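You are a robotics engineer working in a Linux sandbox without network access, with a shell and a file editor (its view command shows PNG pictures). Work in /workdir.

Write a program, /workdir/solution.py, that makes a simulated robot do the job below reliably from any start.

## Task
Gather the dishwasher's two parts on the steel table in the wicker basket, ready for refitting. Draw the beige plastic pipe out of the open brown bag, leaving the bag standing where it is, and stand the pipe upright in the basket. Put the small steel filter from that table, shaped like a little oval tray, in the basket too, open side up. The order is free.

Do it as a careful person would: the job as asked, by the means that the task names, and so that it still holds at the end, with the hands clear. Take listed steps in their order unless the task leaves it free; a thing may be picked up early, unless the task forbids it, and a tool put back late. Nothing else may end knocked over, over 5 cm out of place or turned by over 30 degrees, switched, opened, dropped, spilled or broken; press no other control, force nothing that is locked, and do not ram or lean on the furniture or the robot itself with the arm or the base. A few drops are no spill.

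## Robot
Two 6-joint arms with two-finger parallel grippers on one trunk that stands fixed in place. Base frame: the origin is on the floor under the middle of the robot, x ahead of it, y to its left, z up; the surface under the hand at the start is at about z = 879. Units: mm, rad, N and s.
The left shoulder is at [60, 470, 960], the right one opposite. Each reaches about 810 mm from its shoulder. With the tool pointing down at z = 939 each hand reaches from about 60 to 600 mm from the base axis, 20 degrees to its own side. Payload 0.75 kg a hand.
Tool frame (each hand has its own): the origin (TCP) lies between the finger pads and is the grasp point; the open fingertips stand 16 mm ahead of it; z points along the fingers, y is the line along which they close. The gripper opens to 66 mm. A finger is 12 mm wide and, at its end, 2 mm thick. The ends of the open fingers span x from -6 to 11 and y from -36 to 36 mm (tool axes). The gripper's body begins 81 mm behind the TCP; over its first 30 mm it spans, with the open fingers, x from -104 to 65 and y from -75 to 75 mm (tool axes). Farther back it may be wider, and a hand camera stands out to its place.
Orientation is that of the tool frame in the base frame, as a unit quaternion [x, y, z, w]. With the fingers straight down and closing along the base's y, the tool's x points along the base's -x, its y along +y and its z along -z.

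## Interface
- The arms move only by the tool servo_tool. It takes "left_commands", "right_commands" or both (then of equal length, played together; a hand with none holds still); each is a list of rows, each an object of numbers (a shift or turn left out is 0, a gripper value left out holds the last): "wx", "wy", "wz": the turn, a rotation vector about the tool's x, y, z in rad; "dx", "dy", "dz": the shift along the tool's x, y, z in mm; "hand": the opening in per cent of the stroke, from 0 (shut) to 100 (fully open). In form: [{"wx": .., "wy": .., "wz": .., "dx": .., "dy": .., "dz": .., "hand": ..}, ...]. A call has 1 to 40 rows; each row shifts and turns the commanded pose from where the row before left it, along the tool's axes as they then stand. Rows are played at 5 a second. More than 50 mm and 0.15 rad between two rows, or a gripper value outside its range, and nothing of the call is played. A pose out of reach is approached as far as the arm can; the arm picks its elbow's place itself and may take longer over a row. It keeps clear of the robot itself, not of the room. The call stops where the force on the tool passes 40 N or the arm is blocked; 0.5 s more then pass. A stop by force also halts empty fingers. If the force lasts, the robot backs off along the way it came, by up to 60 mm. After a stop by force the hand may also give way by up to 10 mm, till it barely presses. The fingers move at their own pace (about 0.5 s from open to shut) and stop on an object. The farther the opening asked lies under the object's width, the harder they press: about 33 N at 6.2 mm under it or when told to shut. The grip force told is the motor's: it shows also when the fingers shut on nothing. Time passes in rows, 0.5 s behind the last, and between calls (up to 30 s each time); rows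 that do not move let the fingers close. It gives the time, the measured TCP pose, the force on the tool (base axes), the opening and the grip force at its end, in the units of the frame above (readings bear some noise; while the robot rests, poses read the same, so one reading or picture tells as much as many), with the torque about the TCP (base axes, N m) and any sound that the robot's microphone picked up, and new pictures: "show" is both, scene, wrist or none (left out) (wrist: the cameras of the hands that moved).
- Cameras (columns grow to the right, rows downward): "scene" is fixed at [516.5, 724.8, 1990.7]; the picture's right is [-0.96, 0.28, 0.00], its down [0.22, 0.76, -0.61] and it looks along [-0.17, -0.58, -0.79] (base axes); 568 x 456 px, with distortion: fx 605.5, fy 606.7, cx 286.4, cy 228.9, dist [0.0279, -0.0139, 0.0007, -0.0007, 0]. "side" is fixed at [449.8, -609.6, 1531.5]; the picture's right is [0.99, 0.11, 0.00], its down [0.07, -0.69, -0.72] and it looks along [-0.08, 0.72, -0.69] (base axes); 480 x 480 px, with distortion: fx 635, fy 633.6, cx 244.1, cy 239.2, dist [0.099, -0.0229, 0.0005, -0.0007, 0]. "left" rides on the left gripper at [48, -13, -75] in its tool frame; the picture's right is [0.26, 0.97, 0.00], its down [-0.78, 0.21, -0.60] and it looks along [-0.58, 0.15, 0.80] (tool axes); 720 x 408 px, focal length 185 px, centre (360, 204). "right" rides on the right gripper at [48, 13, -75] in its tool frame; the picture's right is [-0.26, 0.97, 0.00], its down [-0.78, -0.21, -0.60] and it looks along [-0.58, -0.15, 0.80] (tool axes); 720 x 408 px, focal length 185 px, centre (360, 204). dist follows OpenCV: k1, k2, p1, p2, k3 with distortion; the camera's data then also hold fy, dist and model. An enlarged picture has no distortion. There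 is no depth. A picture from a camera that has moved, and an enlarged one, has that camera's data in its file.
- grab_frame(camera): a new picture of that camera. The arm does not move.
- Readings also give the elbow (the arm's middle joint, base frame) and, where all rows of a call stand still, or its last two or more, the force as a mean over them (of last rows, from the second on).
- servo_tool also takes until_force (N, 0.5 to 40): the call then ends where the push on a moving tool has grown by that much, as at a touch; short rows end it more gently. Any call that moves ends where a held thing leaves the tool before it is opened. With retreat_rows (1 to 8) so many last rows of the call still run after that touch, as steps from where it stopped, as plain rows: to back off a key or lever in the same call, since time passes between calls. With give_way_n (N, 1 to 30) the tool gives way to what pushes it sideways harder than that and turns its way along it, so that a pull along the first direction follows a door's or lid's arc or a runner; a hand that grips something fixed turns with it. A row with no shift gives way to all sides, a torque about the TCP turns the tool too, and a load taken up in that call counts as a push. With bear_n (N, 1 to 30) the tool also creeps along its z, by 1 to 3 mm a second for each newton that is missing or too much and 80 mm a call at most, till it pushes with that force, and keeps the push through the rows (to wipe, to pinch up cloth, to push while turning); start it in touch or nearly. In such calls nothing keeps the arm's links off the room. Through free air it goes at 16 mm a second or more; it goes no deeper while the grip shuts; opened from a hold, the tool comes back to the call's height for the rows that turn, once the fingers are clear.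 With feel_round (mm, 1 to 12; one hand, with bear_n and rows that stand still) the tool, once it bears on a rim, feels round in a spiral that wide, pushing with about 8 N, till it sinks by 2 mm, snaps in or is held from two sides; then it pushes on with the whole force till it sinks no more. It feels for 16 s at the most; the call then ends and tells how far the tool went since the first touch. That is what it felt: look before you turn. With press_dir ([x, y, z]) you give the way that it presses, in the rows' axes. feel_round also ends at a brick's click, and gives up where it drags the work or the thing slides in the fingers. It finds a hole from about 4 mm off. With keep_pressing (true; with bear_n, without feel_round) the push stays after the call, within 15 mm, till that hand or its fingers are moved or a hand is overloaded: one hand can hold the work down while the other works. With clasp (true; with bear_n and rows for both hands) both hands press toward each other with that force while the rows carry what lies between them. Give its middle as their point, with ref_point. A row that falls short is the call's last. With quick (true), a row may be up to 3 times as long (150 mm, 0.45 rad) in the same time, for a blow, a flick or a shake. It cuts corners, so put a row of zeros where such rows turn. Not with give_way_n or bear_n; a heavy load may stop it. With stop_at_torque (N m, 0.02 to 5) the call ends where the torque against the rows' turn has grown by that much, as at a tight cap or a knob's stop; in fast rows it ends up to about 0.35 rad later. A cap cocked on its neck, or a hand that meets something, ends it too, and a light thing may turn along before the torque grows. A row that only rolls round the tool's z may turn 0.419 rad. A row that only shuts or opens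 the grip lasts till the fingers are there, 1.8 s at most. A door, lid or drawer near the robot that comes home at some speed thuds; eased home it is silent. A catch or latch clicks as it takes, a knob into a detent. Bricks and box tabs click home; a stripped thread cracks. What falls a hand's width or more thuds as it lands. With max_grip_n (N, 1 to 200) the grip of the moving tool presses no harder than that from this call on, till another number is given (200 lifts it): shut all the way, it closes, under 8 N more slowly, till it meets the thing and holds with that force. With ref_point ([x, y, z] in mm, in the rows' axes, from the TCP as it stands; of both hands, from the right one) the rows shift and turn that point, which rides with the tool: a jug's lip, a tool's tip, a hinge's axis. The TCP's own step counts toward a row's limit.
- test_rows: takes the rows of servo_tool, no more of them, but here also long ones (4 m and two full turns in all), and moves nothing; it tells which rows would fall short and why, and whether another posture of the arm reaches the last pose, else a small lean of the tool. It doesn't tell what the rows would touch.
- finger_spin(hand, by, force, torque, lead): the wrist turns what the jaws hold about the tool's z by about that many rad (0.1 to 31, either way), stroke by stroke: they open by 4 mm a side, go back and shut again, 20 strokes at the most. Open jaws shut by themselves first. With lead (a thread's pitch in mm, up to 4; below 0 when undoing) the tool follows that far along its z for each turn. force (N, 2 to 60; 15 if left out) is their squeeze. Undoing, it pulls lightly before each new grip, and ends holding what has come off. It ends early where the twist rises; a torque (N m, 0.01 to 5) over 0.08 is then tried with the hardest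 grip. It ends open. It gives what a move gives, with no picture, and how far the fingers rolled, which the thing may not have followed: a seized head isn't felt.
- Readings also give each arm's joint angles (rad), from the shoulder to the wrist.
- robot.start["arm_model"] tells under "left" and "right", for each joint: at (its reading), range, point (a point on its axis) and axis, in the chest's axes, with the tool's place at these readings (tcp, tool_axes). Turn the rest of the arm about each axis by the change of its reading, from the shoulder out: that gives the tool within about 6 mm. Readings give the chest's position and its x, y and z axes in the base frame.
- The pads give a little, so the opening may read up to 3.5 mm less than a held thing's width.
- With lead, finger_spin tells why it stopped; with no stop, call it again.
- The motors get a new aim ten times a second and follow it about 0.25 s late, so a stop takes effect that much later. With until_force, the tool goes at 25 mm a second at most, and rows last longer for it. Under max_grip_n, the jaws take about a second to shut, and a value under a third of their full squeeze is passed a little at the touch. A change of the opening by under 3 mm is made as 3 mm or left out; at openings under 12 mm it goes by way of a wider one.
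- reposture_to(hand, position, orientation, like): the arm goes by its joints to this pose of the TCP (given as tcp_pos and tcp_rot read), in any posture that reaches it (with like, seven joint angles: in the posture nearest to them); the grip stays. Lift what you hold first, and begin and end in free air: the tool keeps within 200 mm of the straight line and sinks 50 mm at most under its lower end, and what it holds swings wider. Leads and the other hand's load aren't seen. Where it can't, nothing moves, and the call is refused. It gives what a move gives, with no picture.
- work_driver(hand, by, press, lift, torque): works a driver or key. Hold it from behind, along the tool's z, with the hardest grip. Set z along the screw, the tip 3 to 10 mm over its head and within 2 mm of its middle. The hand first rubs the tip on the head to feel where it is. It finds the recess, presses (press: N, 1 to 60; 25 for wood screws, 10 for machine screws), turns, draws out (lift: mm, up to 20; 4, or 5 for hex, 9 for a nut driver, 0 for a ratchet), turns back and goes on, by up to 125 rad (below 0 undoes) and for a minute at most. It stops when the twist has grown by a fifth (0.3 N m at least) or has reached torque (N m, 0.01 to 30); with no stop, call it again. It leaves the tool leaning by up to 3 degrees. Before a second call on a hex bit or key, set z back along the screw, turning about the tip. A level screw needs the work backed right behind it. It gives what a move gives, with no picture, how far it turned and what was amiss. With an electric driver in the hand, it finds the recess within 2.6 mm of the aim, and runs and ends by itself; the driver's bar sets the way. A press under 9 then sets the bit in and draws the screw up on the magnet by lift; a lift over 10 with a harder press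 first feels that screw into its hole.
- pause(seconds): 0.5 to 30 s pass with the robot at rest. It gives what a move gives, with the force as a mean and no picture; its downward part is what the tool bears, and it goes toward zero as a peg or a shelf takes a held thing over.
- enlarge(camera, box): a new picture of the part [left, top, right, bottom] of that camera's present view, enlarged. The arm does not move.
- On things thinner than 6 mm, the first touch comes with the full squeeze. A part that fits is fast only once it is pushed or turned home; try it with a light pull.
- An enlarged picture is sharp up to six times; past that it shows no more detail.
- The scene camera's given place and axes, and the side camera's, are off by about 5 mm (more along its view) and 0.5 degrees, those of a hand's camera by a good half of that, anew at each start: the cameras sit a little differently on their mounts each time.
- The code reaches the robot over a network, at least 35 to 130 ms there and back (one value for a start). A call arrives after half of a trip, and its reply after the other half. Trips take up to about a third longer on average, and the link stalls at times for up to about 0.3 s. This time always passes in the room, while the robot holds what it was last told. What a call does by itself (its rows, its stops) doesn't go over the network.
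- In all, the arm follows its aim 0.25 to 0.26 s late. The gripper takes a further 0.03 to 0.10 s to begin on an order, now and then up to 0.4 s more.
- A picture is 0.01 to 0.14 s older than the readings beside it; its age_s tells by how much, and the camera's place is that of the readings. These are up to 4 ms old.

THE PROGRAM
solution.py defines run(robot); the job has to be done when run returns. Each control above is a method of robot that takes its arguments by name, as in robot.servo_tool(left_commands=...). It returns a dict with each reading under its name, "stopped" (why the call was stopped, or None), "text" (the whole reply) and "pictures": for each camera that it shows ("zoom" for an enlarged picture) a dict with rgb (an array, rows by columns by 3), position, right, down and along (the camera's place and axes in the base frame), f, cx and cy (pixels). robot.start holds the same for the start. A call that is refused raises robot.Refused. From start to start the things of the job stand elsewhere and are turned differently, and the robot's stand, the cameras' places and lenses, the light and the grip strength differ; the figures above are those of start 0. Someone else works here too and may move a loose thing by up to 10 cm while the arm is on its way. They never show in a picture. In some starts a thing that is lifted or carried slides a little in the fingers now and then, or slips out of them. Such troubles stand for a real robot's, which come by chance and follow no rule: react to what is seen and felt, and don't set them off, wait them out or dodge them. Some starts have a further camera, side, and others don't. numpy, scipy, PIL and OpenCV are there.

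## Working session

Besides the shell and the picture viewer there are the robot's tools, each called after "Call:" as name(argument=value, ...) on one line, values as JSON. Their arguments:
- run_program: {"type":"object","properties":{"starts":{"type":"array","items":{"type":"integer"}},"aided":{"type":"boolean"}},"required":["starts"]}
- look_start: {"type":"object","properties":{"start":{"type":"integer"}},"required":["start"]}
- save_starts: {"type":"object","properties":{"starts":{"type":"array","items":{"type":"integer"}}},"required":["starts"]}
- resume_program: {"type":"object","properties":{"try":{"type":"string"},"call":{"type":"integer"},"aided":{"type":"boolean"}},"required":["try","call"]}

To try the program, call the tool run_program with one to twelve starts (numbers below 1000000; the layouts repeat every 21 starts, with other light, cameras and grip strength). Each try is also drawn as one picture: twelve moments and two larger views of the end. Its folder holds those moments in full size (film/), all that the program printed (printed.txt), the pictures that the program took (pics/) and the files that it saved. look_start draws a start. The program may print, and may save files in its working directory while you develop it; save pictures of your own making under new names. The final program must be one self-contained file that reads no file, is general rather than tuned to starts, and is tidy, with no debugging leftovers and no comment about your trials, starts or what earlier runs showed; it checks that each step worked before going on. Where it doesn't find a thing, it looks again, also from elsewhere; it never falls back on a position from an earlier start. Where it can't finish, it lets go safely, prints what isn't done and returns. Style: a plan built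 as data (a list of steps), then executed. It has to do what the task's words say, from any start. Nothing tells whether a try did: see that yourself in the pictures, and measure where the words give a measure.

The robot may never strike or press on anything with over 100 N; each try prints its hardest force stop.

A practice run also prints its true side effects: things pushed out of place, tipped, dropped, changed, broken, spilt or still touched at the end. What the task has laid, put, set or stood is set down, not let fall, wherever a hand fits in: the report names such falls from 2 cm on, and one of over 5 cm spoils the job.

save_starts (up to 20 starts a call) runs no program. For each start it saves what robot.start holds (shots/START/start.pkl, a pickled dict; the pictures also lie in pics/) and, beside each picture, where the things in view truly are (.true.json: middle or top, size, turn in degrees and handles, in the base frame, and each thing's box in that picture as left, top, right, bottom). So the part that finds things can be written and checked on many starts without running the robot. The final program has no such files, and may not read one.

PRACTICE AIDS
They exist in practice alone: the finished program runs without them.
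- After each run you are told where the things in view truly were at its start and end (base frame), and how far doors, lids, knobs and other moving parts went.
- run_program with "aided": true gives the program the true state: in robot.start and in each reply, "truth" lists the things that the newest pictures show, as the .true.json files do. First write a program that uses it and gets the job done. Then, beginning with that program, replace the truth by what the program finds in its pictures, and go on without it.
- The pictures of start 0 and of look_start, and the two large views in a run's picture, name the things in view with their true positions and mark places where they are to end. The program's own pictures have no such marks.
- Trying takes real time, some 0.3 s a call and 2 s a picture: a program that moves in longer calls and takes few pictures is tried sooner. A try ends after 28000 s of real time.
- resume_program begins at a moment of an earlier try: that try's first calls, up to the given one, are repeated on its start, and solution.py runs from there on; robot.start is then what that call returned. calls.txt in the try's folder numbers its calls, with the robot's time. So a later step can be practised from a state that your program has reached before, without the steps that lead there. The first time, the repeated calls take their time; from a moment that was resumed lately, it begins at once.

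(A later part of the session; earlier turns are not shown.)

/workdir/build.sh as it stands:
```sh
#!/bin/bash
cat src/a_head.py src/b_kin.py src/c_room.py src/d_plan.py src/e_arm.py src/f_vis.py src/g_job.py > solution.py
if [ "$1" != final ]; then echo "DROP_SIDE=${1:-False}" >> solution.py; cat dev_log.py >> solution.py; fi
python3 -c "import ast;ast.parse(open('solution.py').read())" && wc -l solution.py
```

```bash
cd /workdir && cat src/g_job*; cat dev_log.py
```

```text
# ---------------------------------------------------------------- the job

PARK_LEFT, LOOK_HEADINGS = 0.8, (-0.6, -0.95, -0.25)
CAMERA_DOUBT = 64.0  # How far two cameras may disagree on a place.


class Job:
    """What is known of the table, and the steps of the plan.

    Cameras and arms all err a little, so every place is reckoned from the basket as it was last surveyed.
    """

    def __init__(self, robot):
        self.robot, readings = robot, dict(robot.start)
        self.left, self.right = Arm(robot, "left", readings), Arm(robot, "right", readings)
        self.cameras = robot.start["pictures"]
        self.grey = {camera: grey_balance(picture) for camera, picture in self.cameras.items()}
        self.basket = self.bag = self.pan = self.tray = self.pipe = None
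        self.surveyor = self.pinch = self.target = None
        self.walls_tried = []

    # ------------------------------------------------------------ looking

    def fixed_view(self, camera):
        """The table, enlarged, without what the arms and their loads hide."""
        corners = vector(*np.meshgrid(np.add(WORK_X, [-60, 60]), WORK_Y, [TABLE, TABLE + PIPE.height]))
        pixels = np.stack(View(self.cameras[camera], 0.0).project(corners.reshape(-1, 3)), -1)
        box = np.clip([pixels.min(0), pixels.max(0)], 0, self.cameras[camera]["rgb"].shape[1::-1])
        try:
            picture = self.robot.enlarge(camera=camera, box=box.astype(int).ravel().tolist())["pictures"]["zoom"]
        except self.robot.Refused:
            picture = self.robot.grab_frame(camera=camera)["pictures"][camera]
        view = View(picture, self.grey[camera])
        for arm, shape in ((self.left, FILTER), (self.right, PIPE)):
            _, wrist, elbow = arm.chain(arm.joints)
            view.hide(arm.tool.carry(np.vstack(arm.parts(FULL_OPENING))))
            for link in ([arm.shoulder, elbow], [elbow, wrist]):
                view.hide(np.array(link), 40.0)
            if arm.load is not None:
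                view.hide(arm.held.carry(shape.hull()))
        return view

    def hand_view(self, arm):
        """A picture from the hand, levelled by the room's edges, which also tells how the hand truly points."""
        picture = self.robot.grab_frame(camera=arm.hand)["pictures"][arm.hand]
        view = View(picture, self.grey[arm.hand], height_doubt=6.0 if arm.load is None else 0.0)
        mount = arm.chain(arm.joints)[0].inverse() @ view.camera
        view.camera = arm.tool @ mount
        for part in arm.parts(round(arm.opening))[:3]:
            view.hide(arm.tool.carry(part))
        skew = room_skew(view, 3 if arm.levelled else 10)
        if skew is not None:
            arm.skew, arm.levelled = skew @ arm.skew, True
            view.camera = arm.tool @ mount
        return view

    def overlook(self, heading):
        self.left.swing(self.left.folded(heading, z=1130.0, pitch=1.1))
        return self.hand_view(self.left)

    def viewpoints(self):
        """The fixed cameras, then the left hand's camera from several places, each with its name."""
        for camera in ("side", "scene") if self.surveyor == "side" else ("scene", "side"):
            if camera in self.cameras:
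                yield camera, self.fixed_view(camera)
        for heading in LOOK_HEADINGS if self.right.load is None else ():
            yield "left", self.overlook(heading)

    def find(self, thing, views, expected=None, allowed=None):
        """Search view after view, first where the thing is expected, until a sighting is sure."""
        sightings = []
        for camera, view in views:
            if expected is not None:
                sightings.append((thing.near(view, expected, 24.0), camera, view))
            if thing is not THE_PIPE and not (sightings and sightings[-1][0].trust > thing.sure):
                sightings.append((thing.find(view, allowed), camera, view))
            seen, camera, view = max(sightings, key=lambda sighting: sighting[0].trust)
            as_expected = expected is not None and np.linalg.norm(seen.pose.pos - expected.pos) < 6
            if seen.trust > (0.8 if as_expected else 1.0) * thing.sure:
                break
        if seen.trust < 0.8 * thing.sure:
            raise Setback(f"the {thing.name} is not to be seen")
        return seen.pose, camera, view

    def survey(self):
        """Find the basket afresh, taking along what stands in it; gives the viewpoints for a further search."""
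        views, again = tee(self.viewpoints())
        seen, self.surveyor, _ = self.find(THE_BASKET, views, self.basket)
        basket = upright(*seen.pos[:2], TABLE + BASKET.height, seen.yaw)
        if self.basket is not None:
            basket = upright(*basket.pos, self.basket.yaw + wrapped(2 * (basket.yaw - self.basket.yaw)) / 2)
            self.tray, self.pipe = (basket @ self.basket.inverse() @ thing if self.holds(thing) else thing
                                    for thing in (self.tray, self.pipe))
        self.basket = basket
        return again

    def locate(self, thing, views, expected=None, allowed=None):
        """Find a thing, and reckon its place from the basket if that shows in the same view."""
        pose, _, view = self.find(thing, views, expected, allowed)
        basket = THE_BASKET.near(view, self.basket, CAMERA_DOUBT)
        return pose.moved(self.basket.pos - basket.pose.pos) if basket.match > 0.55 and basket.share > 0.4 else pose

    def holds(self, thing):
        """Whether the middle of a thing lies within the basket's wall."""
        return thing is not None and wall_gap(self.basket, thing.pos) > 10

    def align(self, arm, view, reach=0.0):
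        """Correct the arm by the basket in its hand's view; False if the basket is plainly not where it was."""
        seen = THE_BASKET.near(view, self.basket, reach) if reach else THE_BASKET.track(view, self.basket, 4.0)
        if seen.share > 0.17 and seen.match > 0.6:
            arm.correct(view, self.basket.pos - seen.pose.pos)
        return seen.share < 0.17 or seen.match > 0.45

    def check_basket(self, arm, view):
        """Make sure, before a load is lowered, that nobody has moved the basket."""
        stayed = self.align(arm, view)
        if self.surveyor != "left":
            seen = THE_BASKET.track(self.fixed_view(self.surveyor), self.basket, 6.0)
            if seen.share > 0.35:
                stayed = seen.match > 0.5 and np.linalg.norm(seen.pose.pos - self.basket.pos) < 8
        if not stayed:
            raise Setback("the basket is not where it was")

    def obstacles(self, *more):
        known = [(BASKET, self.basket), (BAG, self.bag), (PAN, self.pan), *more]
        return [(shape, pose) for shape, pose in known if pose is not None]

    # ------------------------------------------------------------ postures

    def fold(self, arm, heading):
        """Draw the hand in toward its shoulder, low enough for the hood, and turn it to a heading."""
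        here, radius = arm.bearing(arm.tool.pos), np.hypot(*(arm.tool.pos - arm.shoulder)[:2])
        if arm is self.right:
            arm.swing(arm.folded(here, radius, 1070.0, 0.9))
        arm.swing(arm.folded(here))
        arm.swing(arm.folded(heading))

    def park_right(self):
        """A heading at which the right arm is out of the scene camera's way."""
        return -0.3 if self.cameras["scene"]["position"][1] > 0 else -0.9

    def turned_over(self, q):
        """The folded posture from which the right hand, camera on top, goes on to q."""
        posture = self.right.folded(q[0], z=1060.0, pitch=0.5)
        posture[5] = 2.9 * np.sign(q[5])
        return posture

    def clear_view(self):
        self.fold(self.left, PARK_LEFT)
        self.fold(self.right, self.park_right())

    def withdraw_left(self):
        arm = self.left
        if arm.tool.pos[2] < 1030:
            arm.move(arm.raised(arm.tool, 1045 - arm.tool.pos[2]), step=15)
        if abs(arm.bearing(arm.tool.pos) - PARK_LEFT) > 0.15:
            arm.swing(arm.folded(np.clip(arm.bearing(arm.tool.pos), -0.6, PARK_LEFT), z=1130.0, pitch=1.1))
            arm.swing(arm.folded(PARK_LEFT))

    def withdraw_right(self):
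        arm = self.right
        if arm.load is not None:
            self.lift_pipe()
        elif arm.tool.rot[2, 0] > 0:
            if arm.opening < FULL_OPENING - 5:
                arm.set_fingers(FULL_OPENING)
            if self.pipe is not None and np.linalg.norm((arm.tool.pos - self.pipe.pos)[:2]) < 90:
                away = backed_off(arm.tool, 60.0, 0.0)
                arm.move(away.moved(UP * np.clip(1095 - away.pos[2], -60, 45)), step=15)
            waist = arm.joints[0]
            arm.swing(self.turned_over(arm.joints))
            arm.swing(arm.folded(waist))
            arm.swing(arm.folded(self.park_right()))

    def withdraw(self):
        self.withdraw_left()
        self.withdraw_right()

    # ------------------------------------------------------------ the filter

    def find_filter(self):
        views, again = tee(self.survey())
        if self.left.load is None:
            self.tray = self.locate(THE_LAID_FILTER if self.holds(self.tray) else THE_FILTER, views, self.tray)
        if self.bag is None:
            self.find_bag(again)

    def filter_is_in(self):
        return self.holds(self.tray) and wall_gap(self.basket, self.tray.carry(FILTER.ring(16))).min() > -6

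    def follow_tray(self, view, reach=0.0):
        """Refine the filter's place, and by its height the hand's; False if it is not seen where it was."""
        seen = THE_FILTER.near(view, self.tray, reach) if reach else THE_FILTER.track(view, self.tray, 4.0)
        found = seen.share > 0.35 and seen.match > 0.58
        if found:
            top = TABLE + FILTER.height + BASKET_FLOOR * self.holds(seen.pose)
            self.left.correct(view, UP * (top - seen.pose.pos[2]))
            self.tray = upright(*seen.pose.pos[:2], top, seen.pose.yaw)
        return found

    def overlook_filter(self):
        """See the basket, the filter and the pan beside it from the left hand."""
        view = self.overlook(np.clip(self.left.bearing(self.tray.pos) - 0.15, -0.9, -0.3))
        self.align(self.left, view, reach=CAMERA_DOUBT)
        self.follow_tray(view, reach=30.0)
        pan = THE_PAN.find(view, lambda spots: np.minimum(FILTER.across(self.tray, spots),
                                                          BASKET.across(self.basket, spots)) > 70)
        if pan.trust > 0.8 * THE_PAN.sure:
            self.pan = pan.pose

    def reach_for_filter(self):
        """Come over the filter by stages, looking again at each."""
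        arm = self.left
        for _ in range(2):
            self.pinch = plan_filter_grip(arm, self.tray, self.basket, self.obstacles((PIPE, self.pipe)),
                                          self.walls_tried)
            above = arm.raised(backed_off(self.tray @ filter_grip(*self.pinch), 60.0, 0.0), 80)
            if np.linalg.norm(above.pos - arm.tool.pos) < 12:
                break
            arm.swing(arm.solve(above)[0])
            view = self.hand_view(arm)
            self.align(arm, view)
            if not self.follow_tray(view, reach=30.0):
                raise Setback("the filter is not where it was")
        self.walls_tried.append(self.pinch[:2])
        arm.set_fingers(PINCH_OPENING)
        for rise in (64, 37):
            arm.move(arm.raised(self.tray @ filter_grip(*self.pinch), rise), within=4)
            if not self.follow_tray(self.hand_view(arm)):
                raise Setback("the filter is not where it was")

    def pinch_filter(self):
        arm = self.left
        arm.move(arm.raised(self.tray @ filter_grip(*self.pinch), 0), step=10, within=3)
        arm.set_fingers(0.0, force=20.0)
        if not 1.0 < arm.opening < 9.0:
            arm.set_fingers(RELEASE_OPENING)
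            raise Setback("the fingers missed the filter's wall")
        arm.load, arm.taken_at, self.tray = filter_grip(*self.pinch[:-1]), arm.tool, None
        arm.move(arm.raised(arm.tool, 130), step=15)

    def carry_filter(self):
        """Bring the filter over its spot in the basket, looking again on the way down."""
        arm = self.left
        self.target = plan_filter_place(arm, arm.load, self.basket, self.obstacles((PIPE, self.pipe)))
        for rise, step in ((120, 25), (OVER_RIM, 12)):
            arm.travel(arm.raised(self.target @ arm.load, rise), step)
            view = self.hand_view(arm)
            view.hide(arm.held.carry(FILTER.hull()), 8.0)
            self.check_basket(arm, view)

    def set_filter_down(self):
        arm = self.left
        tool = self.target @ arm.load
        arm.move(arm.raised(tool, 48), step=12, within=5)
        if not arm.touch_down(tool.pos[2] - 20):
            raise Setback("the filter does not come to rest on the basket's floor")
        arm.load, self.tray = None, self.target.righted()
        arm.set_fingers(RELEASE_OPENING)
        arm.move(arm.raised(tool, 80), step=12)
        view = self.hand_view(arm)
        self.align(arm, view)
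        if not self.follow_tray(view, reach=16.0):
            raise Setback("the filter is not seen lying in the basket")

    # ------------------------------------------------------------ the pipe

    def find_bag(self, views):
        self.bag = self.locate(THE_BAG, views, self.bag, lambda spots: BASKET.across(self.basket, spots) > 10)
        self.pipe = upright(*self.bag.pos + PIPE_OVER_BAG * UP)

    def find_pipe(self):
        """The pipe is held, or stands where it was set down, or else is to be sought in the bag."""
        views, again = tee(self.survey())
        if self.holds(self.pipe):
            with suppress(Setback):
                expected, self.pipe = self.pipe, None
                self.pipe = self.locate(THE_PIPE, views, expected)
        if self.right.load is None and not self.pipe_is_in():
            self.find_bag(again)

    def pipe_is_in(self):
        return self.holds(self.pipe)

    def pipe_surroundings(self):
        """The basket, the filter if it lies in it, and all that the right arm must keep clear of."""
        return self.basket, self.tray if self.holds(self.tray) else None, self.obstacles() + dishwasher(self.bag)

    def follow_cap(self, reach=0.0):
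        """Refine the place of the pipe and its bag from the hand, and by the cap's height the hand's."""
        view = self.hand_view(self.right)
        seen = THE_CAP.near(view, self.pipe, reach) if reach else THE_CAP.track(view, self.pipe, 4.0)
        if seen.share < 0.5 or seen.match < 0.6:
            raise Setback("the pipe is not where it was")
        self.pipe = upright(*seen.pose.pos[:2], TABLE + BAG_FLOOR + PIPE.height)
        self.bag = Pose(self.pipe.pos - PIPE_OVER_BAG * UP, self.bag.rot)
        self.right.correct(view, self.pipe.pos - seen.pose.pos)

    def face_pipe(self):
        """Turn the right hand's camera up and bring it to where it sees the cap."""
        arm = self.right
        self.withdraw_left()
        self.target = plan_pipe_take(arm, self.pipe.pos, *self.pipe_surroundings())
        far = arm.solve(backed_off(self.target, 105.0, 55.0))[0]
        for posture in (arm.folded(far[0]), self.turned_over(far), far):
            arm.swing(posture)
        arm.set_fingers(FULL_OPENING)
        self.follow_cap(reach=CAMERA_DOUBT)

    def preview_basket(self):
        """Look at the basket from where the pipe will be stood, as the pipe will hide it then."""
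        arm = self.right
        basket, tray, obstacles = self.pipe_surroundings()
        stand = plan_pipe_place(arm, pipe_grip(np.arcsin(-self.target.rot[2, 2])), basket, tray, obstacles)
        start = arm.goal
        arm.swing(plan_outlook(arm, start, stand, obstacles + [(PIPE, self.pipe)]))
        view = self.hand_view(arm)
        arm.swing(start)
        shift = arm.shift
        if not self.align(arm, view, reach=CAMERA_DOUBT):
            raise Setback("the basket is not where it was")
        self.pipe = self.pipe.moved(arm.shift - shift)
        self.follow_cap(reach=10.0)

    def reach_for_pipe(self):
        """Come to the cap from the side by stages, looking again at each."""
        arm = self.right
        self.target = self.pipe.inverse() @ plan_pipe_take(arm, self.pipe.pos, *self.pipe_surroundings())
        for distance, rise, step in ((STAND_OFF, 15.0, 15), (25.0, 4.0, 15), (0.0, 0.0, 10)):
            arm.move(backed_off(self.pipe @ self.target, distance, rise), step=step, within=3.5)
            self.follow_cap()
        if np.linalg.norm((self.pipe @ self.target).pos - arm.tool.pos) > 3.5:
            arm.move(self.pipe @ self.target, step=6, within=3)

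    def draw_pipe(self):
        arm = self.right
        arm.set_fingers(0.0, force=15.0)
        if not 28.0 < arm.opening < 45.0:
            raise Setback("the fingers missed the pipe")
        arm.load, arm.taken_at = self.pipe.inverse() @ arm.tool, arm.tool
        self.lift_pipe()

    def lift_pipe(self):
        """Straight up, until the foot is well over the bag's mouth or the arm is at full stretch."""
        arm = self.right
        rises = np.linspace(0, max(self.bag.pos[2] + 25 - foot(arm.held)[2], 0), 30)[:, None] * UP
        start = arm.pose(arm.goal)
        spare = arm.solve(start.moved(rises))[1]
        arm.move(start.moved(rises[spare >= min(spare[0], -2.0)][-1]), step=10, within=5)

    def measure_load(self):
        """See how the pipe lies in the fingers now; gives the view, with the pipe left out of it."""
        arm = self.right
        view = self.hand_view(arm)
        seen = held_pipe(view.unhidden(), arm.held)
        grip = (seen.pose if seen.match > 0.45 else arm.held).inverse() @ arm.tool
        arm.load = upright(0.0, 0.0, 0.0, -np.arctan2(grip.rot[0, 1], -grip.rot[1, 1])) @ grip
        view.hide(arm.held.carry(PIPE.hull()))
        return view

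    def carry_pipe(self):
        """Bring the pipe's foot clear of the bag, then down over its spot in the basket."""
        arm = self.right
        self.measure_load()
        if foot(arm.held)[2] < self.bag.pos[2] + 17:
            self.lift_pipe()
        above = plan_pipe_place(arm, arm.load, *self.pipe_surroundings()).moved(OVER_RIM * UP)
        arm.move(plan_detour(arm, arm.pose(arm.goal), above, arm.load, self.bag), step=20)
        arm.move(above, step=15, within=5)
        self.check_basket(arm, self.measure_load())
        self.target = plan_pipe_place(arm, arm.load, *self.pipe_surroundings())
        arm.move(self.target.moved(OVER_RIM * UP), step=15, within=5)

    def stand_pipe(self):
        arm = self.right
        arm.move(self.target.moved(24 * UP), step=10, within=3)
        if not arm.touch_down(self.target.pos[2] - 25):
            raise Setback("the pipe does not come to rest on the basket's floor")
        self.measure_load()
        if arm.held.tilt > 0.12 or arm.tool.pos[2] > self.target.pos[2] + 20:
            raise Setback("the pipe would not stand there")
        self.pipe, arm.load = upright(*arm.held.pos), None
        arm.set_fingers(45.0)
        arm.set_fingers(FULL_OPENING)
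        arm.move(backed_off(arm.tool), step=12)
        view = self.hand_view(arm)
        self.align(arm, view)
        seen = THE_PIPE.track(view, THE_CAP.near(view, self.pipe, 16.0).pose, 1.5, tilt=0.03)
        if seen.match < 0.4 or seen.pose.tilt > 0.1:
            raise Setback("the pipe is not seen standing")
        self.pipe = upright(*seen.pose.pos)

    # ------------------------------------------------------------ giving up

    def let_go(self):
        """Put what is still held back where it was taken, and open the fingers there."""
        for arm, opening in ((self.left, RELEASE_OPENING), (self.right, FULL_OPENING)):
            if arm.load is not None:
                arm.travel(arm.raised(arm.taken_at, max(arm.tool.pos[2] - arm.taken_at.pos[2], 25)))
                arm.move(arm.taken_at.moved(25 * UP), step=8, within=4)
                arm.touch_down(arm.taken_at.pos[2] - 20)
                arm.load = None
                arm.set_fingers(opening)


# ---------------------------------------------------------------- the plan

@dataclass(frozen=True)
class Step:
    """An action, and the hand that must be empty for it, if any."""
    name: str
    action: Callable
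    empty_hand: str = ""


@dataclass(frozen=True)
class Goal:
    """A look that tells whether the goal is reached, and the steps to take for as long as it is not."""
    name: str
    look: Callable
    reached: Callable
    steps: tuple


PLAN = [
    Goal("the filter lies in the basket, open side up", Job.find_filter, Job.filter_is_in, (
        Step("look over the filter", Job.overlook_filter, "left"),
        Step("reach for the filter", Job.reach_for_filter, "left"),
        Step("pinch the filter and lift it", Job.pinch_filter, "left"),
        Step("carry the filter over the basket", Job.carry_filter),
        Step("set the filter down", Job.set_filter_down))),
    Goal("the pipe stands upright in the basket", Job.find_pipe, Job.pipe_is_in, (
        Step("face the pipe", Job.face_pipe, "right"),
        Step("look into the basket", Job.preview_basket, "right"),
        Step("reach for the pipe", Job.reach_for_pipe, "right"),
        Step("draw the pipe out of the bag", Job.draw_pipe, "right"),
        Step("carry the pipe over the basket", Job.carry_pipe),
        Step("stand the pipe", Job.stand_pipe))),
]
ATTEMPTS = 7


def attempt(name, action, job):
    """Run an action; False, with the reason printed, if it meets a setback."""
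    try:
        action(job)
        return True
    except (Setback, job.robot.Refused) as setback:
        print(f"{name}: {setback}")
        return False


def pursue(goal, job):
    """Look, act and withdraw until the goal is seen to be reached; after a setback, begin with a new look."""
    for _ in range(ATTEMPTS):
        if attempt("look", goal.look, job):
            if goal.reached(job):
                return
            for step in goal.steps:
                skipped = step.empty_hand and getattr(job, step.empty_hand).load is not None
                if not skipped and not attempt(step.name, step.action, job):
                    break
        attempt("withdraw", Job.withdraw, job)
    attempt("let go", Job.let_go, job)
    attempt("withdraw", Job.withdraw, job)


def run(robot):
    job = Job(robot)
    attempt("clear the view", Job.clear_view, job)
    for goal in PLAN:
        pursue(goal, job)
    for goal in PLAN:
        done = attempt("last look", goal.look, job) and goal.reached(job)
        print(("Done: " if done else "NOT DONE: ") + goal.name)
    attempt("withdraw", Job.withdraw, job)


# ======== development harness (not part of the final program)
import pickle, time, traceback
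np.set_printoptions(precision=2,suppress=True,linewidth=200)
NAMES=dict(pipe='dishwasher overflow pipe',basket='bread basket',filter='dishwasher filter',bag='bag of sugar',pan='long steel pan')
_out=[]
def note(*a): _out.append(' '.join(str(x) for x in a))
_print=print
def print(*a): note('>>',*a); _print(*a)
class Logger:
    def __init__(s,robot):
        s._r=robot; s.start=robot.start; s.Refused=robot.Refused
        if DROP_SIDE: s.start=dict(s.start,pictures={k:v for k,v in s.start['pictures'].items() if k!='side'})
        s.log=[('start',None,robot.start)]; s.truth={}; s.t=0; s.note(robot.start)
    def note(s,r):
        t=r.get('truth') or []
        if isinstance(t,dict): t=t.get('things',t)
        s.truth.update({x['name']:x for x in t}); s.t=r.get('time',s.t)
    def __getattr__(s,name):
        def call(**kw):
            try: r=getattr(s._r,name)(**kw)
            except s.Refused as e:
                note('   REFUSED',name,e); raise
            s.log.append((name,kw,r)); s.note(r)
            if r.get('stopped') or 'short' in r['text']: note('   STOP',len(s.log)-1,name,(r.get('stopped') or r['text'][:400].replace('\n',' | '))[:100])
            return r
        return call
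_marks=[]; _depth=[0]; _R=[None]
def _wrap(name):
    f=getattr(Thing,name)
    def g(self,view,*a,**k):
        _depth[0]+=1
        try: r=f(self,view,*a,**k)
        finally: _depth[0]-=1
        if not _depth[0]:
            R=_R[0]; i=[j for j,(n,kw,rep) in enumerate(R.log) if any(p is view.picture for p in (rep.get('pictures') or {}).values())]
            d='' if name=='find' else 'moved %s'%(r.pose.pos-a[0].pos).round(1)
            note('     %s %s #%s'%(name,self.name,i),'match %.2f share %.2f trust %.2f'%(r.match,r.share,r.trust),r.pose.pos.round(),'yaw %.0f tilt %.1f'%(np.degrees(r.pose.yaw),np.degrees(r.pose.tilt)),d)
            _marks.append((i,self.name,r.pose.pos,r.pose.rot,view.camera.pos,view.camera.rot))
        return r
    setattr(Thing,name,g)
for _n in ('find','near','track'): _wrap(_n)
_held=held_pipe
def held_pipe(view,guess):
    r=_held(view,guess); R=_R[0]; i=[j for j,(n,kw,rep) in enumerate(R.log) if any(p is view.picture for p in (rep.get('pictures') or {}).values())]
    note('     held held #%s'%i,'match %.2f share %.2f'%(r.match,r.share),r.pose.pos.round(),'tilt %.1f'%np.degrees(r.pose.tilt),'moved',(r.pose.pos-guess.pos).round(1),'true tilt',R.truth.get(NAMES['pipe'],{}).get('tilt'))
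    _marks.append((i,'pipe',r.pose.pos,r.pose.rot,view.camera.pos,view.camera.rot)); return r
_attempt=attempt
def attempt(name,action,job):
    R=job.robot; note('==',name,'#%d t%.1f'%(len(R.log),R.t)); ok=_attempt(name,action,job)
    for a in (job.left,job.right):
        if np.abs(a.joints-getattr(a,'_last',0)).max()>.02:
            note('   end',a.hand,a.tool.pos.round(),'w',a.opening,'shift',a.shift.round(),'skew',np.degrees(Rotation.from_matrix(a.skew).as_rotvec()).round(1),'load',None if a.load is None else (a.load.pos.round(1),'tilt %.1f'%np.degrees((a.tool@a.load.inverse()).tilt)))
        a._last=a.joints
    if R.truth: note('   truth',*[(k,t['centre'],t['yaw'],t['tilt'],t['foot_top_z'][0]) for k,n in NAMES.items() if k!='pan' and n in R.truth for t in [R.truth[n]]])
    return ok
_run=run
def run(robot):
    R=_R[0]=Logger(robot); _out.clear(); _marks.clear()
    try: _run(R)
    except Exception: print(traceback.format_exc())
    finally:
        pickle.dump(R.log,open('log.pkl','wb')); pickle.dump(_marks,open('marks.pkl','wb')); open('notes.txt','w').write('\n'.join(_out)+'\n')
```

```bash
cd /workdir && ./build.sh True
```

```text
1433 solution.py
```

Call:
run_program(starts=[3012,3013,3014,3015,3016,3017,3018,3019,3020,3021], aided=true)

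```text
start 3012: the program ran to its end; ended at 138 s after 78 calls; force stops 0; side effects: none; picture: runs/024_start3012/film.png
truly, at the start (base frame, mm): dishwasher overflow pipe middle [570.0, -88.0, 968.0], turned 180.0 degrees; bread basket middle [554.0, 69.0, 911.0], turned -18.0 degrees; dishwasher filter middle [472.0, 289.0, 895.0], turned -33.0 degrees; wash rack middle [625.0, -514.0, 921.0], turned -90.0 degrees; hood washer spray arm middle [625.0, -514.0, 808.0], turned to 0.0 degrees (shut 0.0, open 360.0); hood washer power switch middle [311.0, -364.0, 728.0], turned to -0.0 degrees (shut 0.0, open 50.0); hood washer overflow pipe middle [391.0, -264.0, 720.0], turned -180.0 degrees; bag of sugar middle [570.0, -88.0, 948.0], turned 180.0 degrees
truly, at the end (base frame, mm): dishwasher overflow pipe middle [489.0, 59.0, 969.0], turned -149.0 degrees; bread basket middle [554.0, 69.0, 911.0], turned -18.0 degrees; dishwasher filter middle [566.0, 63.0, 899.0], turned -71.0 degrees; soup spoon middle [500.0, 588.0, 884.0], turned -180.0 degrees; wash rack middle [625.0, -514.0, 921.0], turned -90.0 degrees; hood washer spray arm middle [625.0, -514.0, 808.0], turned to 0.0 degrees (shut 0.0, open 360.0); long steel pan middle [550.0, 468.0, 929.0], turned -180.0 degrees; hood washer power switch middle [311.0, -364.0, 728.0], turned to -0.0 degrees (shut 0.0, open 50.0); ramekin drawer middle [510.0, 538.0, 758.0], slid to 0.0 (shut 0.0, open 384.0)
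truly, parts that move: hood washer spray arm turns from 0 (shut) to 360 (open) degrees: 0 at the start, 0 to 0 on the way, 0 at the end; hood washer power switch turns from 0 (shut) to 50 (open) degrees: -0 at the start, -0 to -0 on the way, -0 at the end; spoon drawer slides from 0 (shut) to 384 (open) mm: 0 at the start, 0 to 0 on the way, 0 at the end; ramekin drawer slides from 0 (shut) to 384 (open) mm: 0 at the start, 0 to 0 on the way, 0 at the end; hood washer start button slides from 0 (shut) to 5 (open) mm: -0 at the start, -0 to -0 on the way, -0 at the end
Done: the filter lies in the basket, open side up
Done: the pipe stands upright in the basket

start 3013: the program ran to its end; ended at 217 s after 116 calls; force stops 0; side effects: none; picture: runs/024_start3013/film.png
truly, at the start (base frame, mm): dishwasher overflow pipe middle [620.0, -100.0, 968.0], turned 180.0 degrees; bread basket middle [680.0, 88.0, 911.0], turned -140.0 degrees; dishwasher filter middle [461.0, 225.0, 895.0], turned 156.0 degrees; wash rack middle [575.0, -564.0, 921.0], turned -90.0 degrees; hood washer spray arm middle [575.0, -564.0, 808.0], turned to 0.0 degrees (shut 0.0, open 360.0); hood washer power switch middle [261.0, -414.0, 728.0], turned to -0.0 degrees (shut 0.0, open 50.0); hood washer overflow pipe middle [341.0, -314.0, 720.0], turned -180.0 degrees; spoon drawer middle [460.0, 48.0, 758.0], slid to 0.0 (shut 0.0, open 384.0); long steel pan middle [500.0, 418.0, 929.0], turned -180.0 degrees; bag of sugar middle [620.0, -100.0, 948.0], turned 180.0 degrees
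truly, at the end (base frame, mm): dishwasher overflow pipe middle [586.0, 68.0, 969.0], turned -150.0 degrees; bread basket middle [680.0, 88.0, 911.0], turned -140.0 degrees; dishwasher filter middle [673.0, 89.0, 899.0], turned 40.0 degrees; soup spoon middle [450.0, 638.0, 884.0], turned -180.0 degrees; fork middle [450.0, 588.0, 884.0], turned 180.0 degrees; wash rack middle [575.0, -564.0, 921.0], turned -90.0 degrees; soup spoon middle [450.0, 538.0, 884.0], turned -180.0 degrees; hood washer spray arm middle [575.0, -564.0, 808.0], turned to 0.0 degrees (shut 0.0, open 360.0); long steel pan middle [500.0, 419.0, 929.0], turned 180.0 degrees; hood washer power switch middle [261.0, -414.0, 728.0], turned to -0.0 degrees (shut 0.0, open 50.0); ramekin drawer middle [460.0, 488.0, 758.0], slid to 0.0 (shut 0.0, open 384.0)
truly, parts that move: hood washer spray arm turns from 0 (shut) to 360 (open) degrees: 0 at the start, 0 to 0 on the way, 0 at the end; hood washer power switch turns from 0 (shut) to 50 (open) degrees: -0 at the start, -0 to -0 on the way, -0 at the end; spoon drawer slides from 0 (shut) to 384 (open) mm: 0 at the start, 0 to 0 on the way, 0 at the end; ramekin drawer slides from 0 (shut) to 384 (open) mm: 0 at the start, 0 to 0 on the way, 0 at the end; hood washer start button slides from 0 (shut) to 5 (open) mm: -0 at the start, -0 to -0 on the way, -0 at the end
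reach for the filter: the filter is not where it was
draw the pipe out of the bag: the load slipped out of the right hand
Done: the filter lies in the basket, open side up
Done: the pipe stands upright in the basket

start 3014: the program ran to its end; ended at 190 s after 101 calls; force stops 0; side effects: none; picture: runs/024_start3014/film.png
truly, at the start (base frame, mm): dishwasher overflow pipe middle [483.0, -150.0, 968.0], turned 180.0 degrees; bread basket middle [468.0, 2.0, 911.0], turned 12.0 degrees; dishwasher filter middle [521.0, 197.0, 895.0], turned -171.0 degrees; bag of sugar middle [483.0, -150.0, 948.0], turned 180.0 degrees; hood washer start button middle [321.0, -854.0, 740.0], slid to -0.0 (shut 0.0, open 5.0); long steel pan middle [550.0, 368.0, 929.0], turned 180.0 degrees
truly, at the end (base frame, mm): dishwasher overflow pipe middle [525.0, 47.0, 969.0], turned -162.0 degrees; bread basket middle [468.0, 2.0, 911.0], turned 12.0 degrees; dishwasher filter middle [442.0, -6.0, 899.0], turned 13.0 degrees; fork middle [500.0, 638.0, 884.0], turned 180.0 degrees; wash rack middle [625.0, -614.0, 921.0], turned -90.0 degrees; fork middle [500.0, 538.0, 884.0], turned 180.0 degrees; soup spoon middle [500.0, 488.0, 884.0], turned 180.0 degrees; hood washer spray arm middle [625.0, -614.0, 808.0], turned to 0.0 degrees (shut 0.0, open 360.0); cutlery dryer start button middle [10.0, 945.0, 960.0], slid to -0.0 (shut 0.0, open 5.0); hood washer power switch middle [311.0, -464.0, 728.0], turned to -0.0 degrees (shut 0.0, open 50.0)
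truly, parts that move: hood washer start button slides from 0 (shut) to 5 (open) mm: -0 at the start, -0 to -0 on the way, -0 at the end; cutlery dryer start button slides from 0 (shut) to 5 (open) mm: -0 at the start, -0 to -0 on the way, -0 at the end; hood washer power switch turns from 0 (shut) to 50 (open) degrees: -0 at the start, -0 to -0 on the way, -0 at the end; hood washer spray arm turns from 0 (shut) to 360 (open) degrees: 0 at the start, 0 to 0 on the way, 0 at the end; ramekin drawer slides from 0 (shut) to 384 (open) mm: 0 at the start, 0 to 0 on the way, 0 at the end; spoon drawer slides from 0 (shut) to 384 (open) mm: 0 at the start, 0 to 0 on the way, 0 at the end
reach for the filter: the filter is not where it was
Done: the filter lies in the basket, open side up
Done: the pipe stands upright in the basket

start 3015: the program ran to its end; ended at 200 s after 113 calls; force stops 0; side effects: none; picture: runs/024_start3015/film.png
truly, at the start (base frame, mm): dishwasher overflow pipe middle [482.0, -50.0, 968.0], turned 180.0 degrees; bread basket middle [539.0, 110.0, 911.0], turned -13.0 degrees; dishwasher filter middle [328.0, 300.0, 895.0], turned -32.0 degrees; wash rack middle [575.0, -514.0, 921.0], turned -90.0 degrees; hood washer spray arm middle [575.0, -514.0, 808.0], turned to 0.0 degrees (shut 0.0, open 360.0); hood washer power switch middle [261.0, -364.0, 728.0], turned to -0.0 degrees (shut 0.0, open 50.0); bag of sugar middle [482.0, -50.0, 948.0], turned 180.0 degrees; hood washer overflow pipe middle [341.0, -264.0, 720.0], turned -180.0 degrees; long steel pan middle [500.0, 468.0, 929.0], turned -180.0 degrees; spoon drawer middle [460.0, 98.0, 758.0], slid to 0.0 (shut 0.0, open 384.0)
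truly, at the end (base frame, mm): dishwasher overflow pipe middle [550.0, 63.0, 969.0], turned -174.0 degrees; bread basket middle [539.0, 110.0, 911.0], turned -13.0 degrees; dishwasher filter middle [500.0, 126.0, 899.0], turned -101.0 degrees; wash rack middle [575.0, -514.0, 921.0], turned -90.0 degrees; hood washer spray arm middle [575.0, -514.0, 808.0], turned to 0.0 degrees (shut 0.0, open 360.0); long steel pan middle [500.0, 468.0, 929.0], turned -180.0 degrees; ramekin drawer middle [460.0, 538.0, 758.0], slid to 0.0 (shut 0.0, open 384.0); hood washer power switch middle [261.0, -364.0, 728.0], turned to -0.0 degrees (shut 0.0, open 50.0)
truly, parts that move: hood washer spray arm turns from 0 (shut) to 360 (open) degrees: 0 at the start, 0 to 0 on the way, 0 at the end; hood washer power switch turns from 0 (shut) to 50 (open) degrees: -0 at the start, -0 to -0 on the way, -0 at the end; spoon drawer slides from 0 (shut) to 384 (open) mm: 0 at the start, 0 to 0 on the way, 0 at the end; ramekin drawer slides from 0 (shut) to 384 (open) mm: 0 at the start, 0 to 0 on the way, 0 at the end; hood washer start button slides from 0 (shut) to 5 (open) mm: -0 at the start, -0 to -0 on the way, -0 at the end
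pinch the filter and lift it: the load slipped out of the left hand
pinch the filter and lift it: the load slipped out of the left hand
Done: the filter lies in the basket, open side up
Done: the pipe stands upright in the basket

start 3016: the program ran to its end; ended at 149 s after 83 calls; force stops 4, the hardest at 40 N; side effects: none; picture: runs/024_start3016/film.png
truly, at the start (base frame, mm): dishwasher overflow pipe middle [520.0, -144.0, 968.0], turned 180.0 degrees; bread basket middle [520.0, 16.0, 911.0], turned 180.0 degrees; dishwasher filter middle [513.0, 162.0, 895.0], turned -20.0 degrees; wash rack middle [575.0, -564.0, 921.0], turned -90.0 degrees; long steel pan middle [500.0, 418.0, 929.0], turned 180.0 degrees; hood washer start button middle [271.0, -804.0, 740.0], slid to -0.0 (shut 0.0, open 5.0); hood washer spray arm middle [575.0, -564.0, 808.0], turned to 0.0 degrees (shut 0.0, open 360.0); bag of sugar middle [520.0, -144.0, 948.0], turned 180.0 degrees; spoon drawer middle [460.0, 48.0, 758.0], slid to 0.0 (shut 0.0, open 384.0)
truly, at the end (base frame, mm): dishwasher overflow pipe middle [448.0, 50.0, 969.0], turned -166.0 degrees; bread basket middle [520.0, 16.0, 911.0], turned 180.0 degrees; dishwasher filter middle [520.0, -6.0, 899.0], turned -7.0 degrees; fork middle [450.0, 688.0, 884.0], turned 180.0 degrees; soup spoon middle [450.0, 638.0, 884.0], turned 180.0 degrees; wash rack middle [575.0, -564.0, 921.0], turned -90.0 degrees; fork middle [450.0, 588.0, 884.0], turned 180.0 degrees; soup spoon middle [450.0, 538.0, 884.0], turned 180.0 degrees; hood washer spray arm middle [575.0, -564.0, 808.0], turned to 0.0 degrees (shut 0.0, open 360.0); long steel pan middle [500.0, 418.0, 929.0], turned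 180.0 degrees; hood washer power switch middle [261.0, -414.0, 728.0], turned to -0.0 degrees (shut 0.0, open 50.0); hood washer start button middle [271.0, -804.0, 740.0], slid to -0.0 (shut 0.0, open 5.0)
truly, parts that move: hood washer start button slides from 0 (shut) to 5 (open) mm: -0 at the start, -0 to -0 on the way, -0 at the end; hood washer spray arm turns from 0 (shut) to 360 (open) degrees: 0 at the start, 0 to 0 on the way, 0 at the end; spoon drawer slides from 0 (shut) to 384 (open) mm: 0 at the start, 0 to 0 on the way, 0 at the end; ramekin drawer slides from 0 (shut) to 384 (open) mm: 0 at the start, 0 to 0 on the way, 0 at the end; hood washer power switch turns from 0 (shut) to 50 (open) degrees: -0 at the start, -0 to -0 on the way, -0 at the end
Done: the filter lies in the basket, open side up
Done: the pipe stands upright in the basket

start 3017: the program ran to its end; ended at 183 s after 97 calls; force stops 0; side effects: none; picture: runs/024_start3017/film.png
truly, at the start (base frame, mm): dishwasher overflow pipe middle [565.0, -200.0, 968.0], turned 180.0 degrees; bread basket middle [565.0, -40.0, 911.0], turned -180.0 degrees; dishwasher filter middle [553.0, 151.0, 895.0], turned 141.0 degrees; wash rack middle [575.0, -664.0, 921.0], turned -90.0 degrees; long steel pan middle [500.0, 318.0, 929.0], turned -180.0 degrees; hood washer spray arm middle [575.0, -664.0, 808.0], turned to 0.0 degrees (shut 0.0, open 360.0); hood washer start button middle [271.0, -904.0, 740.0], slid to -0.0 (shut 0.0, open 5.0); spoon drawer middle [460.0, -52.0, 758.0], slid to 0.0 (shut 0.0, open 384.0)
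truly, at the end (base frame, mm): dishwasher overflow pipe middle [634.0, -67.0, 969.0], turned -141.0 degrees; bread basket middle [565.0, -40.0, 911.0], turned -180.0 degrees; dishwasher filter middle [551.0, -23.0, 899.0], turned 5.0 degrees; fork middle [450.0, 588.0, 884.0], turned 180.0 degrees; wash rack middle [575.0, -664.0, 921.0], turned -90.0 degrees; soup spoon middle [450.0, 538.0, 884.0], turned -180.0 degrees; fork middle [450.0, 488.0, 884.0], turned 180.0 degrees; hood washer spray arm middle [575.0, -664.0, 808.0], turned to 0.0 degrees (shut 0.0, open 360.0); soup spoon middle [450.0, 438.0, 884.0], turned -180.0 degrees; hood washer power switch middle [261.0, -514.0, 728.0], turned to -0.0 degrees (shut 0.0, open 50.0); bag of sugar middle [565.0, -200.0, 948.0], turned -180.0 degrees
truly, parts that move: hood washer spray arm turns from 0 (shut) to 360 (open) degrees: 0 at the start, 0 to 0 on the way, 0 at the end; hood washer start button slides from 0 (shut) to 5 (open) mm: -0 at the start, -0 to -0 on the way, -0 at the end; spoon drawer slides from 0 (shut) to 384 (open) mm: 0 at the start, 0 to 0 on the way, 0 at the end; hood washer power switch turns from 0 (shut) to 50 (open) degrees: -0 at the start, -0 to -0 on the way, -0 at the end; ramekin drawer slides from 0 (shut) to 384 (open) mm: 0 at the start, 0 to 0 on the way, 0 at the end
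reach for the filter: the filter is not where it was
Done: the filter lies in the basket, open side up
Done: the pipe stands upright in the basket

start 3018: the program ran to its end; ended at 149 s after 84 calls; force stops 0; side effects: none; picture: runs/024_start3018/film.png
truly, at the start (base frame, mm): dishwasher overflow pipe middle [570.0, -120.0, 968.0], turned 180.0 degrees; bread basket middle [551.0, 61.0, 911.0], turned 6.0 degrees; dishwasher filter middle [617.0, 260.0, 895.0], turned -59.0 degrees; hood washer start button middle [321.0, -754.0, 740.0], slid to -0.0 (shut 0.0, open 5.0); long steel pan middle [550.0, 468.0, 929.0], turned 180.0 degrees; spoon drawer middle [510.0, 98.0, 758.0], slid to 0.0 (shut 0.0, open 384.0)
truly, at the end (base frame, mm): dishwasher overflow pipe middle [493.0, 24.0, 969.0], turned -144.0 degrees; bread basket middle [551.0, 61.0, 911.0], turned 6.0 degrees; dishwasher filter middle [575.0, 57.0, 899.0], turned -49.0 degrees; soup spoon middle [500.0, 688.0, 884.0], turned 180.0 degrees; fork middle [500.0, 638.0, 884.0], turned 180.0 degrees; soup spoon middle [500.0, 588.0, 884.0], turned 180.0 degrees; wash rack middle [625.0, -514.0, 921.0], turned -90.0 degrees; hood washer spray arm middle [625.0, -514.0, 808.0], turned to 0.0 degrees (shut 0.0, open 360.0); long steel pan middle [550.0, 468.0, 929.0], turned 180.0 degrees; hood washer start button middle [321.0, -754.0, 740.0], slid to -0.0 (shut 0.0, open 5.0); hood washer power switch middle [311.0, -364.0, 728.0], turned to -0.0 degrees (shut 0.0, open 50.0); ramekin drawer middle [510.0, 538.0, 758.0], slid to 0.0 (shut 0.0, open 384.0)
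truly, parts that move: hood washer start button slides from 0 (shut) to 5 (open) mm: -0 at the start, -0 to -0 on the way, -0 at the end; spoon drawer slides from 0 (shut) to 384 (open) mm: 0 at the start, 0 to 0 on the way, 0 at the end; ramekin drawer slides from 0 (shut) to 384 (open) mm: 0 at the start, 0 to 0 on the way, 0 at the end; hood washer spray arm turns from 0 (shut) to 360 (open) degrees: 0 at the start, 0 to 0 on the way, 0 at the end; hood washer power switch turns from 0 (shut) to 50 (open) degrees: -0 at the start, -0 to -0 on the way, -0 at the end
Done: the filter lies in the basket, open side up
Done: the pipe stands upright in the basket

start 3019: the program ran to its end; ended at 151 s after 84 calls; force stops 1, the hardest at 40 N; side effects: none; picture: runs/024_start3019/film.png
truly, at the start (base frame, mm): dishwasher overflow pipe middle [473.0, -100.0, 968.0], turned 180.0 degrees; bread basket middle [480.0, 54.0, 911.0], turned 167.0 degrees; dishwasher filter middle [500.0, 256.0, 895.0], turned 25.0 degrees; bag of sugar middle [473.0, -100.0, 948.0], turned 180.0 degrees; long steel pan middle [500.0, 418.0, 929.0], turned -180.0 degrees; spoon drawer middle [460.0, 48.0, 758.0], slid to 0.0 (shut 0.0, open 384.0)
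truly, at the end (base frame, mm): dishwasher overflow pipe middle [422.0, 50.0, 969.0], turned -144.0 degrees; bread basket middle [480.0, 54.0, 911.0], turned 167.0 degrees; dishwasher filter middle [530.0, 56.0, 899.0], turned -66.0 degrees; wash rack middle [575.0, -564.0, 921.0], turned -90.0 degrees; hood washer spray arm middle [575.0, -564.0, 808.0], turned to 0.0 degrees (shut 0.0, open 360.0); long steel pan middle [500.0, 418.0, 929.0], turned -180.0 degrees; hood washer power switch middle [261.0, -414.0, 728.0], turned to -0.0 degrees (shut 0.0, open 50.0)
truly, parts that move: spoon drawer slides from 0 (shut) to 384 (open) mm: 0 at the start, 0 to 0 on the way, 0 at the end; ramekin drawer slides from 0 (shut) to 384 (open) mm: 0 at the start, 0 to 0 on the way, 0 at the end; hood washer power switch turns from 0 (shut) to 50 (open) degrees: -0 at the start, -0 to -0 on the way, -0 at the end; hood washer spray arm turns from 0 (shut) to 360 (open) degrees: 0 at the start, 0 to 0 on the way, 0 at the end; hood washer start button slides from 0 (shut) to 5 (open) mm: -0 at the start, -0 to -0 on the way, -0 at the end
Done: the filter lies in the basket, open side up
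Done: the pipe stands upright in the basket

start 3020: the program ran to its end; ended at 198 s after 109 calls; force stops 3, the hardest at 40 N; side effects: none; picture: runs/024_start3020/film.png
truly, at the start (base frame, mm): dishwasher overflow pipe middle [507.0, -100.0, 968.0], turned 180.0 degrees; bread basket middle [579.0, 73.0, 911.0], turned -2.0 degrees; dishwasher filter middle [370.0, 220.0, 895.0], turned 123.0 degrees; wash rack middle [625.0, -564.0, 921.0], turned -90.0 degrees; hood washer power switch middle [311.0, -414.0, 728.0], turned to -0.0 degrees (shut 0.0, open 50.0); hood washer spray arm middle [625.0, -564.0, 808.0], turned to 0.0 degrees (shut 0.0, open 360.0); hood washer overflow pipe middle [391.0, -314.0, 720.0], turned -180.0 degrees; bag of sugar middle [507.0, -100.0, 948.0], turned 180.0 degrees
truly, at the end (base frame, mm): dishwasher overflow pipe middle [513.0, 46.0, 969.0], turned -158.0 degrees; bread basket middle [579.0, 73.0, 911.0], turned -2.0 degrees; dishwasher filter middle [596.0, 66.0, 899.0], turned 128.0 degrees; wash rack middle [625.0, -564.0, 921.0], turned -90.0 degrees; soup spoon middle [500.0, 538.0, 884.0], turned -180.0 degrees; hood washer spray arm middle [625.0, -564.0, 808.0], turned to 0.0 degrees (shut 0.0, open 360.0); long steel pan middle [550.0, 418.0, 929.0], turned -180.0 degrees
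truly, parts that move: hood washer power switch turns from 0 (shut) to 50 (open) degrees: -0 at the start, -0 to -0 on the way, -0 at the end; hood washer spray arm turns from 0 (shut) to 360 (open) degrees: 0 at the start, 0 to 0 on the way, 0 at the end; hood washer start button slides from 0 (shut) to 5 (open) mm: -0 at the start, -0 to -0 on the way, -0 at the end; spoon drawer slides from 0 (shut) to 384 (open) mm: 0 at the start, 0 to 0 on the way, 0 at the end; ramekin drawer slides from 0 (shut) to 384 (open) mm: 0 at the start, 0 to 0 on the way, 0 at the end
pinch the filter and lift it: the load slipped out of the left hand
reach for the filter: the filter is not where it was
Done: the filter lies in the basket, open side up
Done: the pipe stands upright in the basket

start 3021: the program ran to its end; ended at 312 s after 168 calls; force stops 0; side effects: none; picture: runs/024_start3021/film.png
truly, at the start (base frame, mm): dishwasher overflow pipe middle [441.0, -100.0, 968.0], turned 180.0 degrees; bread basket middle [476.0, 64.0, 911.0], turned -176.0 degrees; dishwasher filter middle [485.0, 232.0, 895.0], turned 46.0 degrees; wash rack middle [575.0, -564.0, 921.0], turned -90.0 degrees; hood washer spray arm middle [575.0, -564.0, 808.0], turned to 0.0 degrees (shut 0.0, open 360.0); hood washer power switch middle [261.0, -414.0, 728.0], turned to -0.0 degrees (shut 0.0, open 50.0); hood washer overflow pipe middle [341.0, -314.0, 720.0], turned -180.0 degrees; long steel pan middle [500.0, 418.0, 929.0], turned -180.0 degrees; bag of sugar middle [441.0, -100.0, 948.0], turned 180.0 degrees; spoon drawer middle [460.0, 48.0, 758.0], slid to 0.0 (shut 0.0, open 384.0); soup spoon middle [450.0, 538.0, 884.0], turned -180.0 degrees
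truly, at the end (base frame, mm): dishwasher overflow pipe middle [529.0, 50.0, 969.0], turned -159.0 degrees; bread basket middle [476.0, 64.0, 911.0], turned -176.0 degrees; dishwasher filter middle [438.0, 70.0, 899.0], turned -86.0 degrees; wash rack middle [575.0, -564.0, 921.0], turned -90.0 degrees; hood washer spray arm middle [575.0, -564.0, 808.0], turned to 0.0 degrees (shut 0.0, open 360.0); long steel pan middle [500.0, 418.0, 929.0], turned -180.0 degrees; hood washer power switch middle [261.0, -414.0, 728.0], turned to -0.0 degrees (shut 0.0, open 50.0); hood washer start button middle [271.0, -804.0, 740.0], slid to -0.0 (shut 0.0, open 5.0)
truly, parts that move: hood washer spray arm turns from 0 (shut) to 360 (open) degrees: 0 at the start, 0 to 0 on the way, 0 at the end; hood washer power switch turns from 0 (shut) to 50 (open) degrees: -0 at the start, -0 to -0 on the way, -0 at the end; spoon drawer slides from 0 (shut) to 384 (open) mm: 0 at the start, 0 to 0 on the way, 0 at the end; ramekin drawer slides from 0 (shut) to 384 (open) mm: 0 at the start, 0 to 0 on the way, 0 at the end; hood washer start button slides from 0 (shut) to 5 (open) mm: -0 at the start, -0 to -0 on the way, -0 at the end
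draw the pipe out of the bag: the load slipped out of the right hand
draw the pipe out of the bag: the load slipped out of the right hand
draw the pipe out of the bag: the load slipped out of the right hand
draw the pipe out of the bag: the load slipped out of the right hand
Done: the filter lies in the basket, open side up
Done: the pipe stands upright in the basket
```

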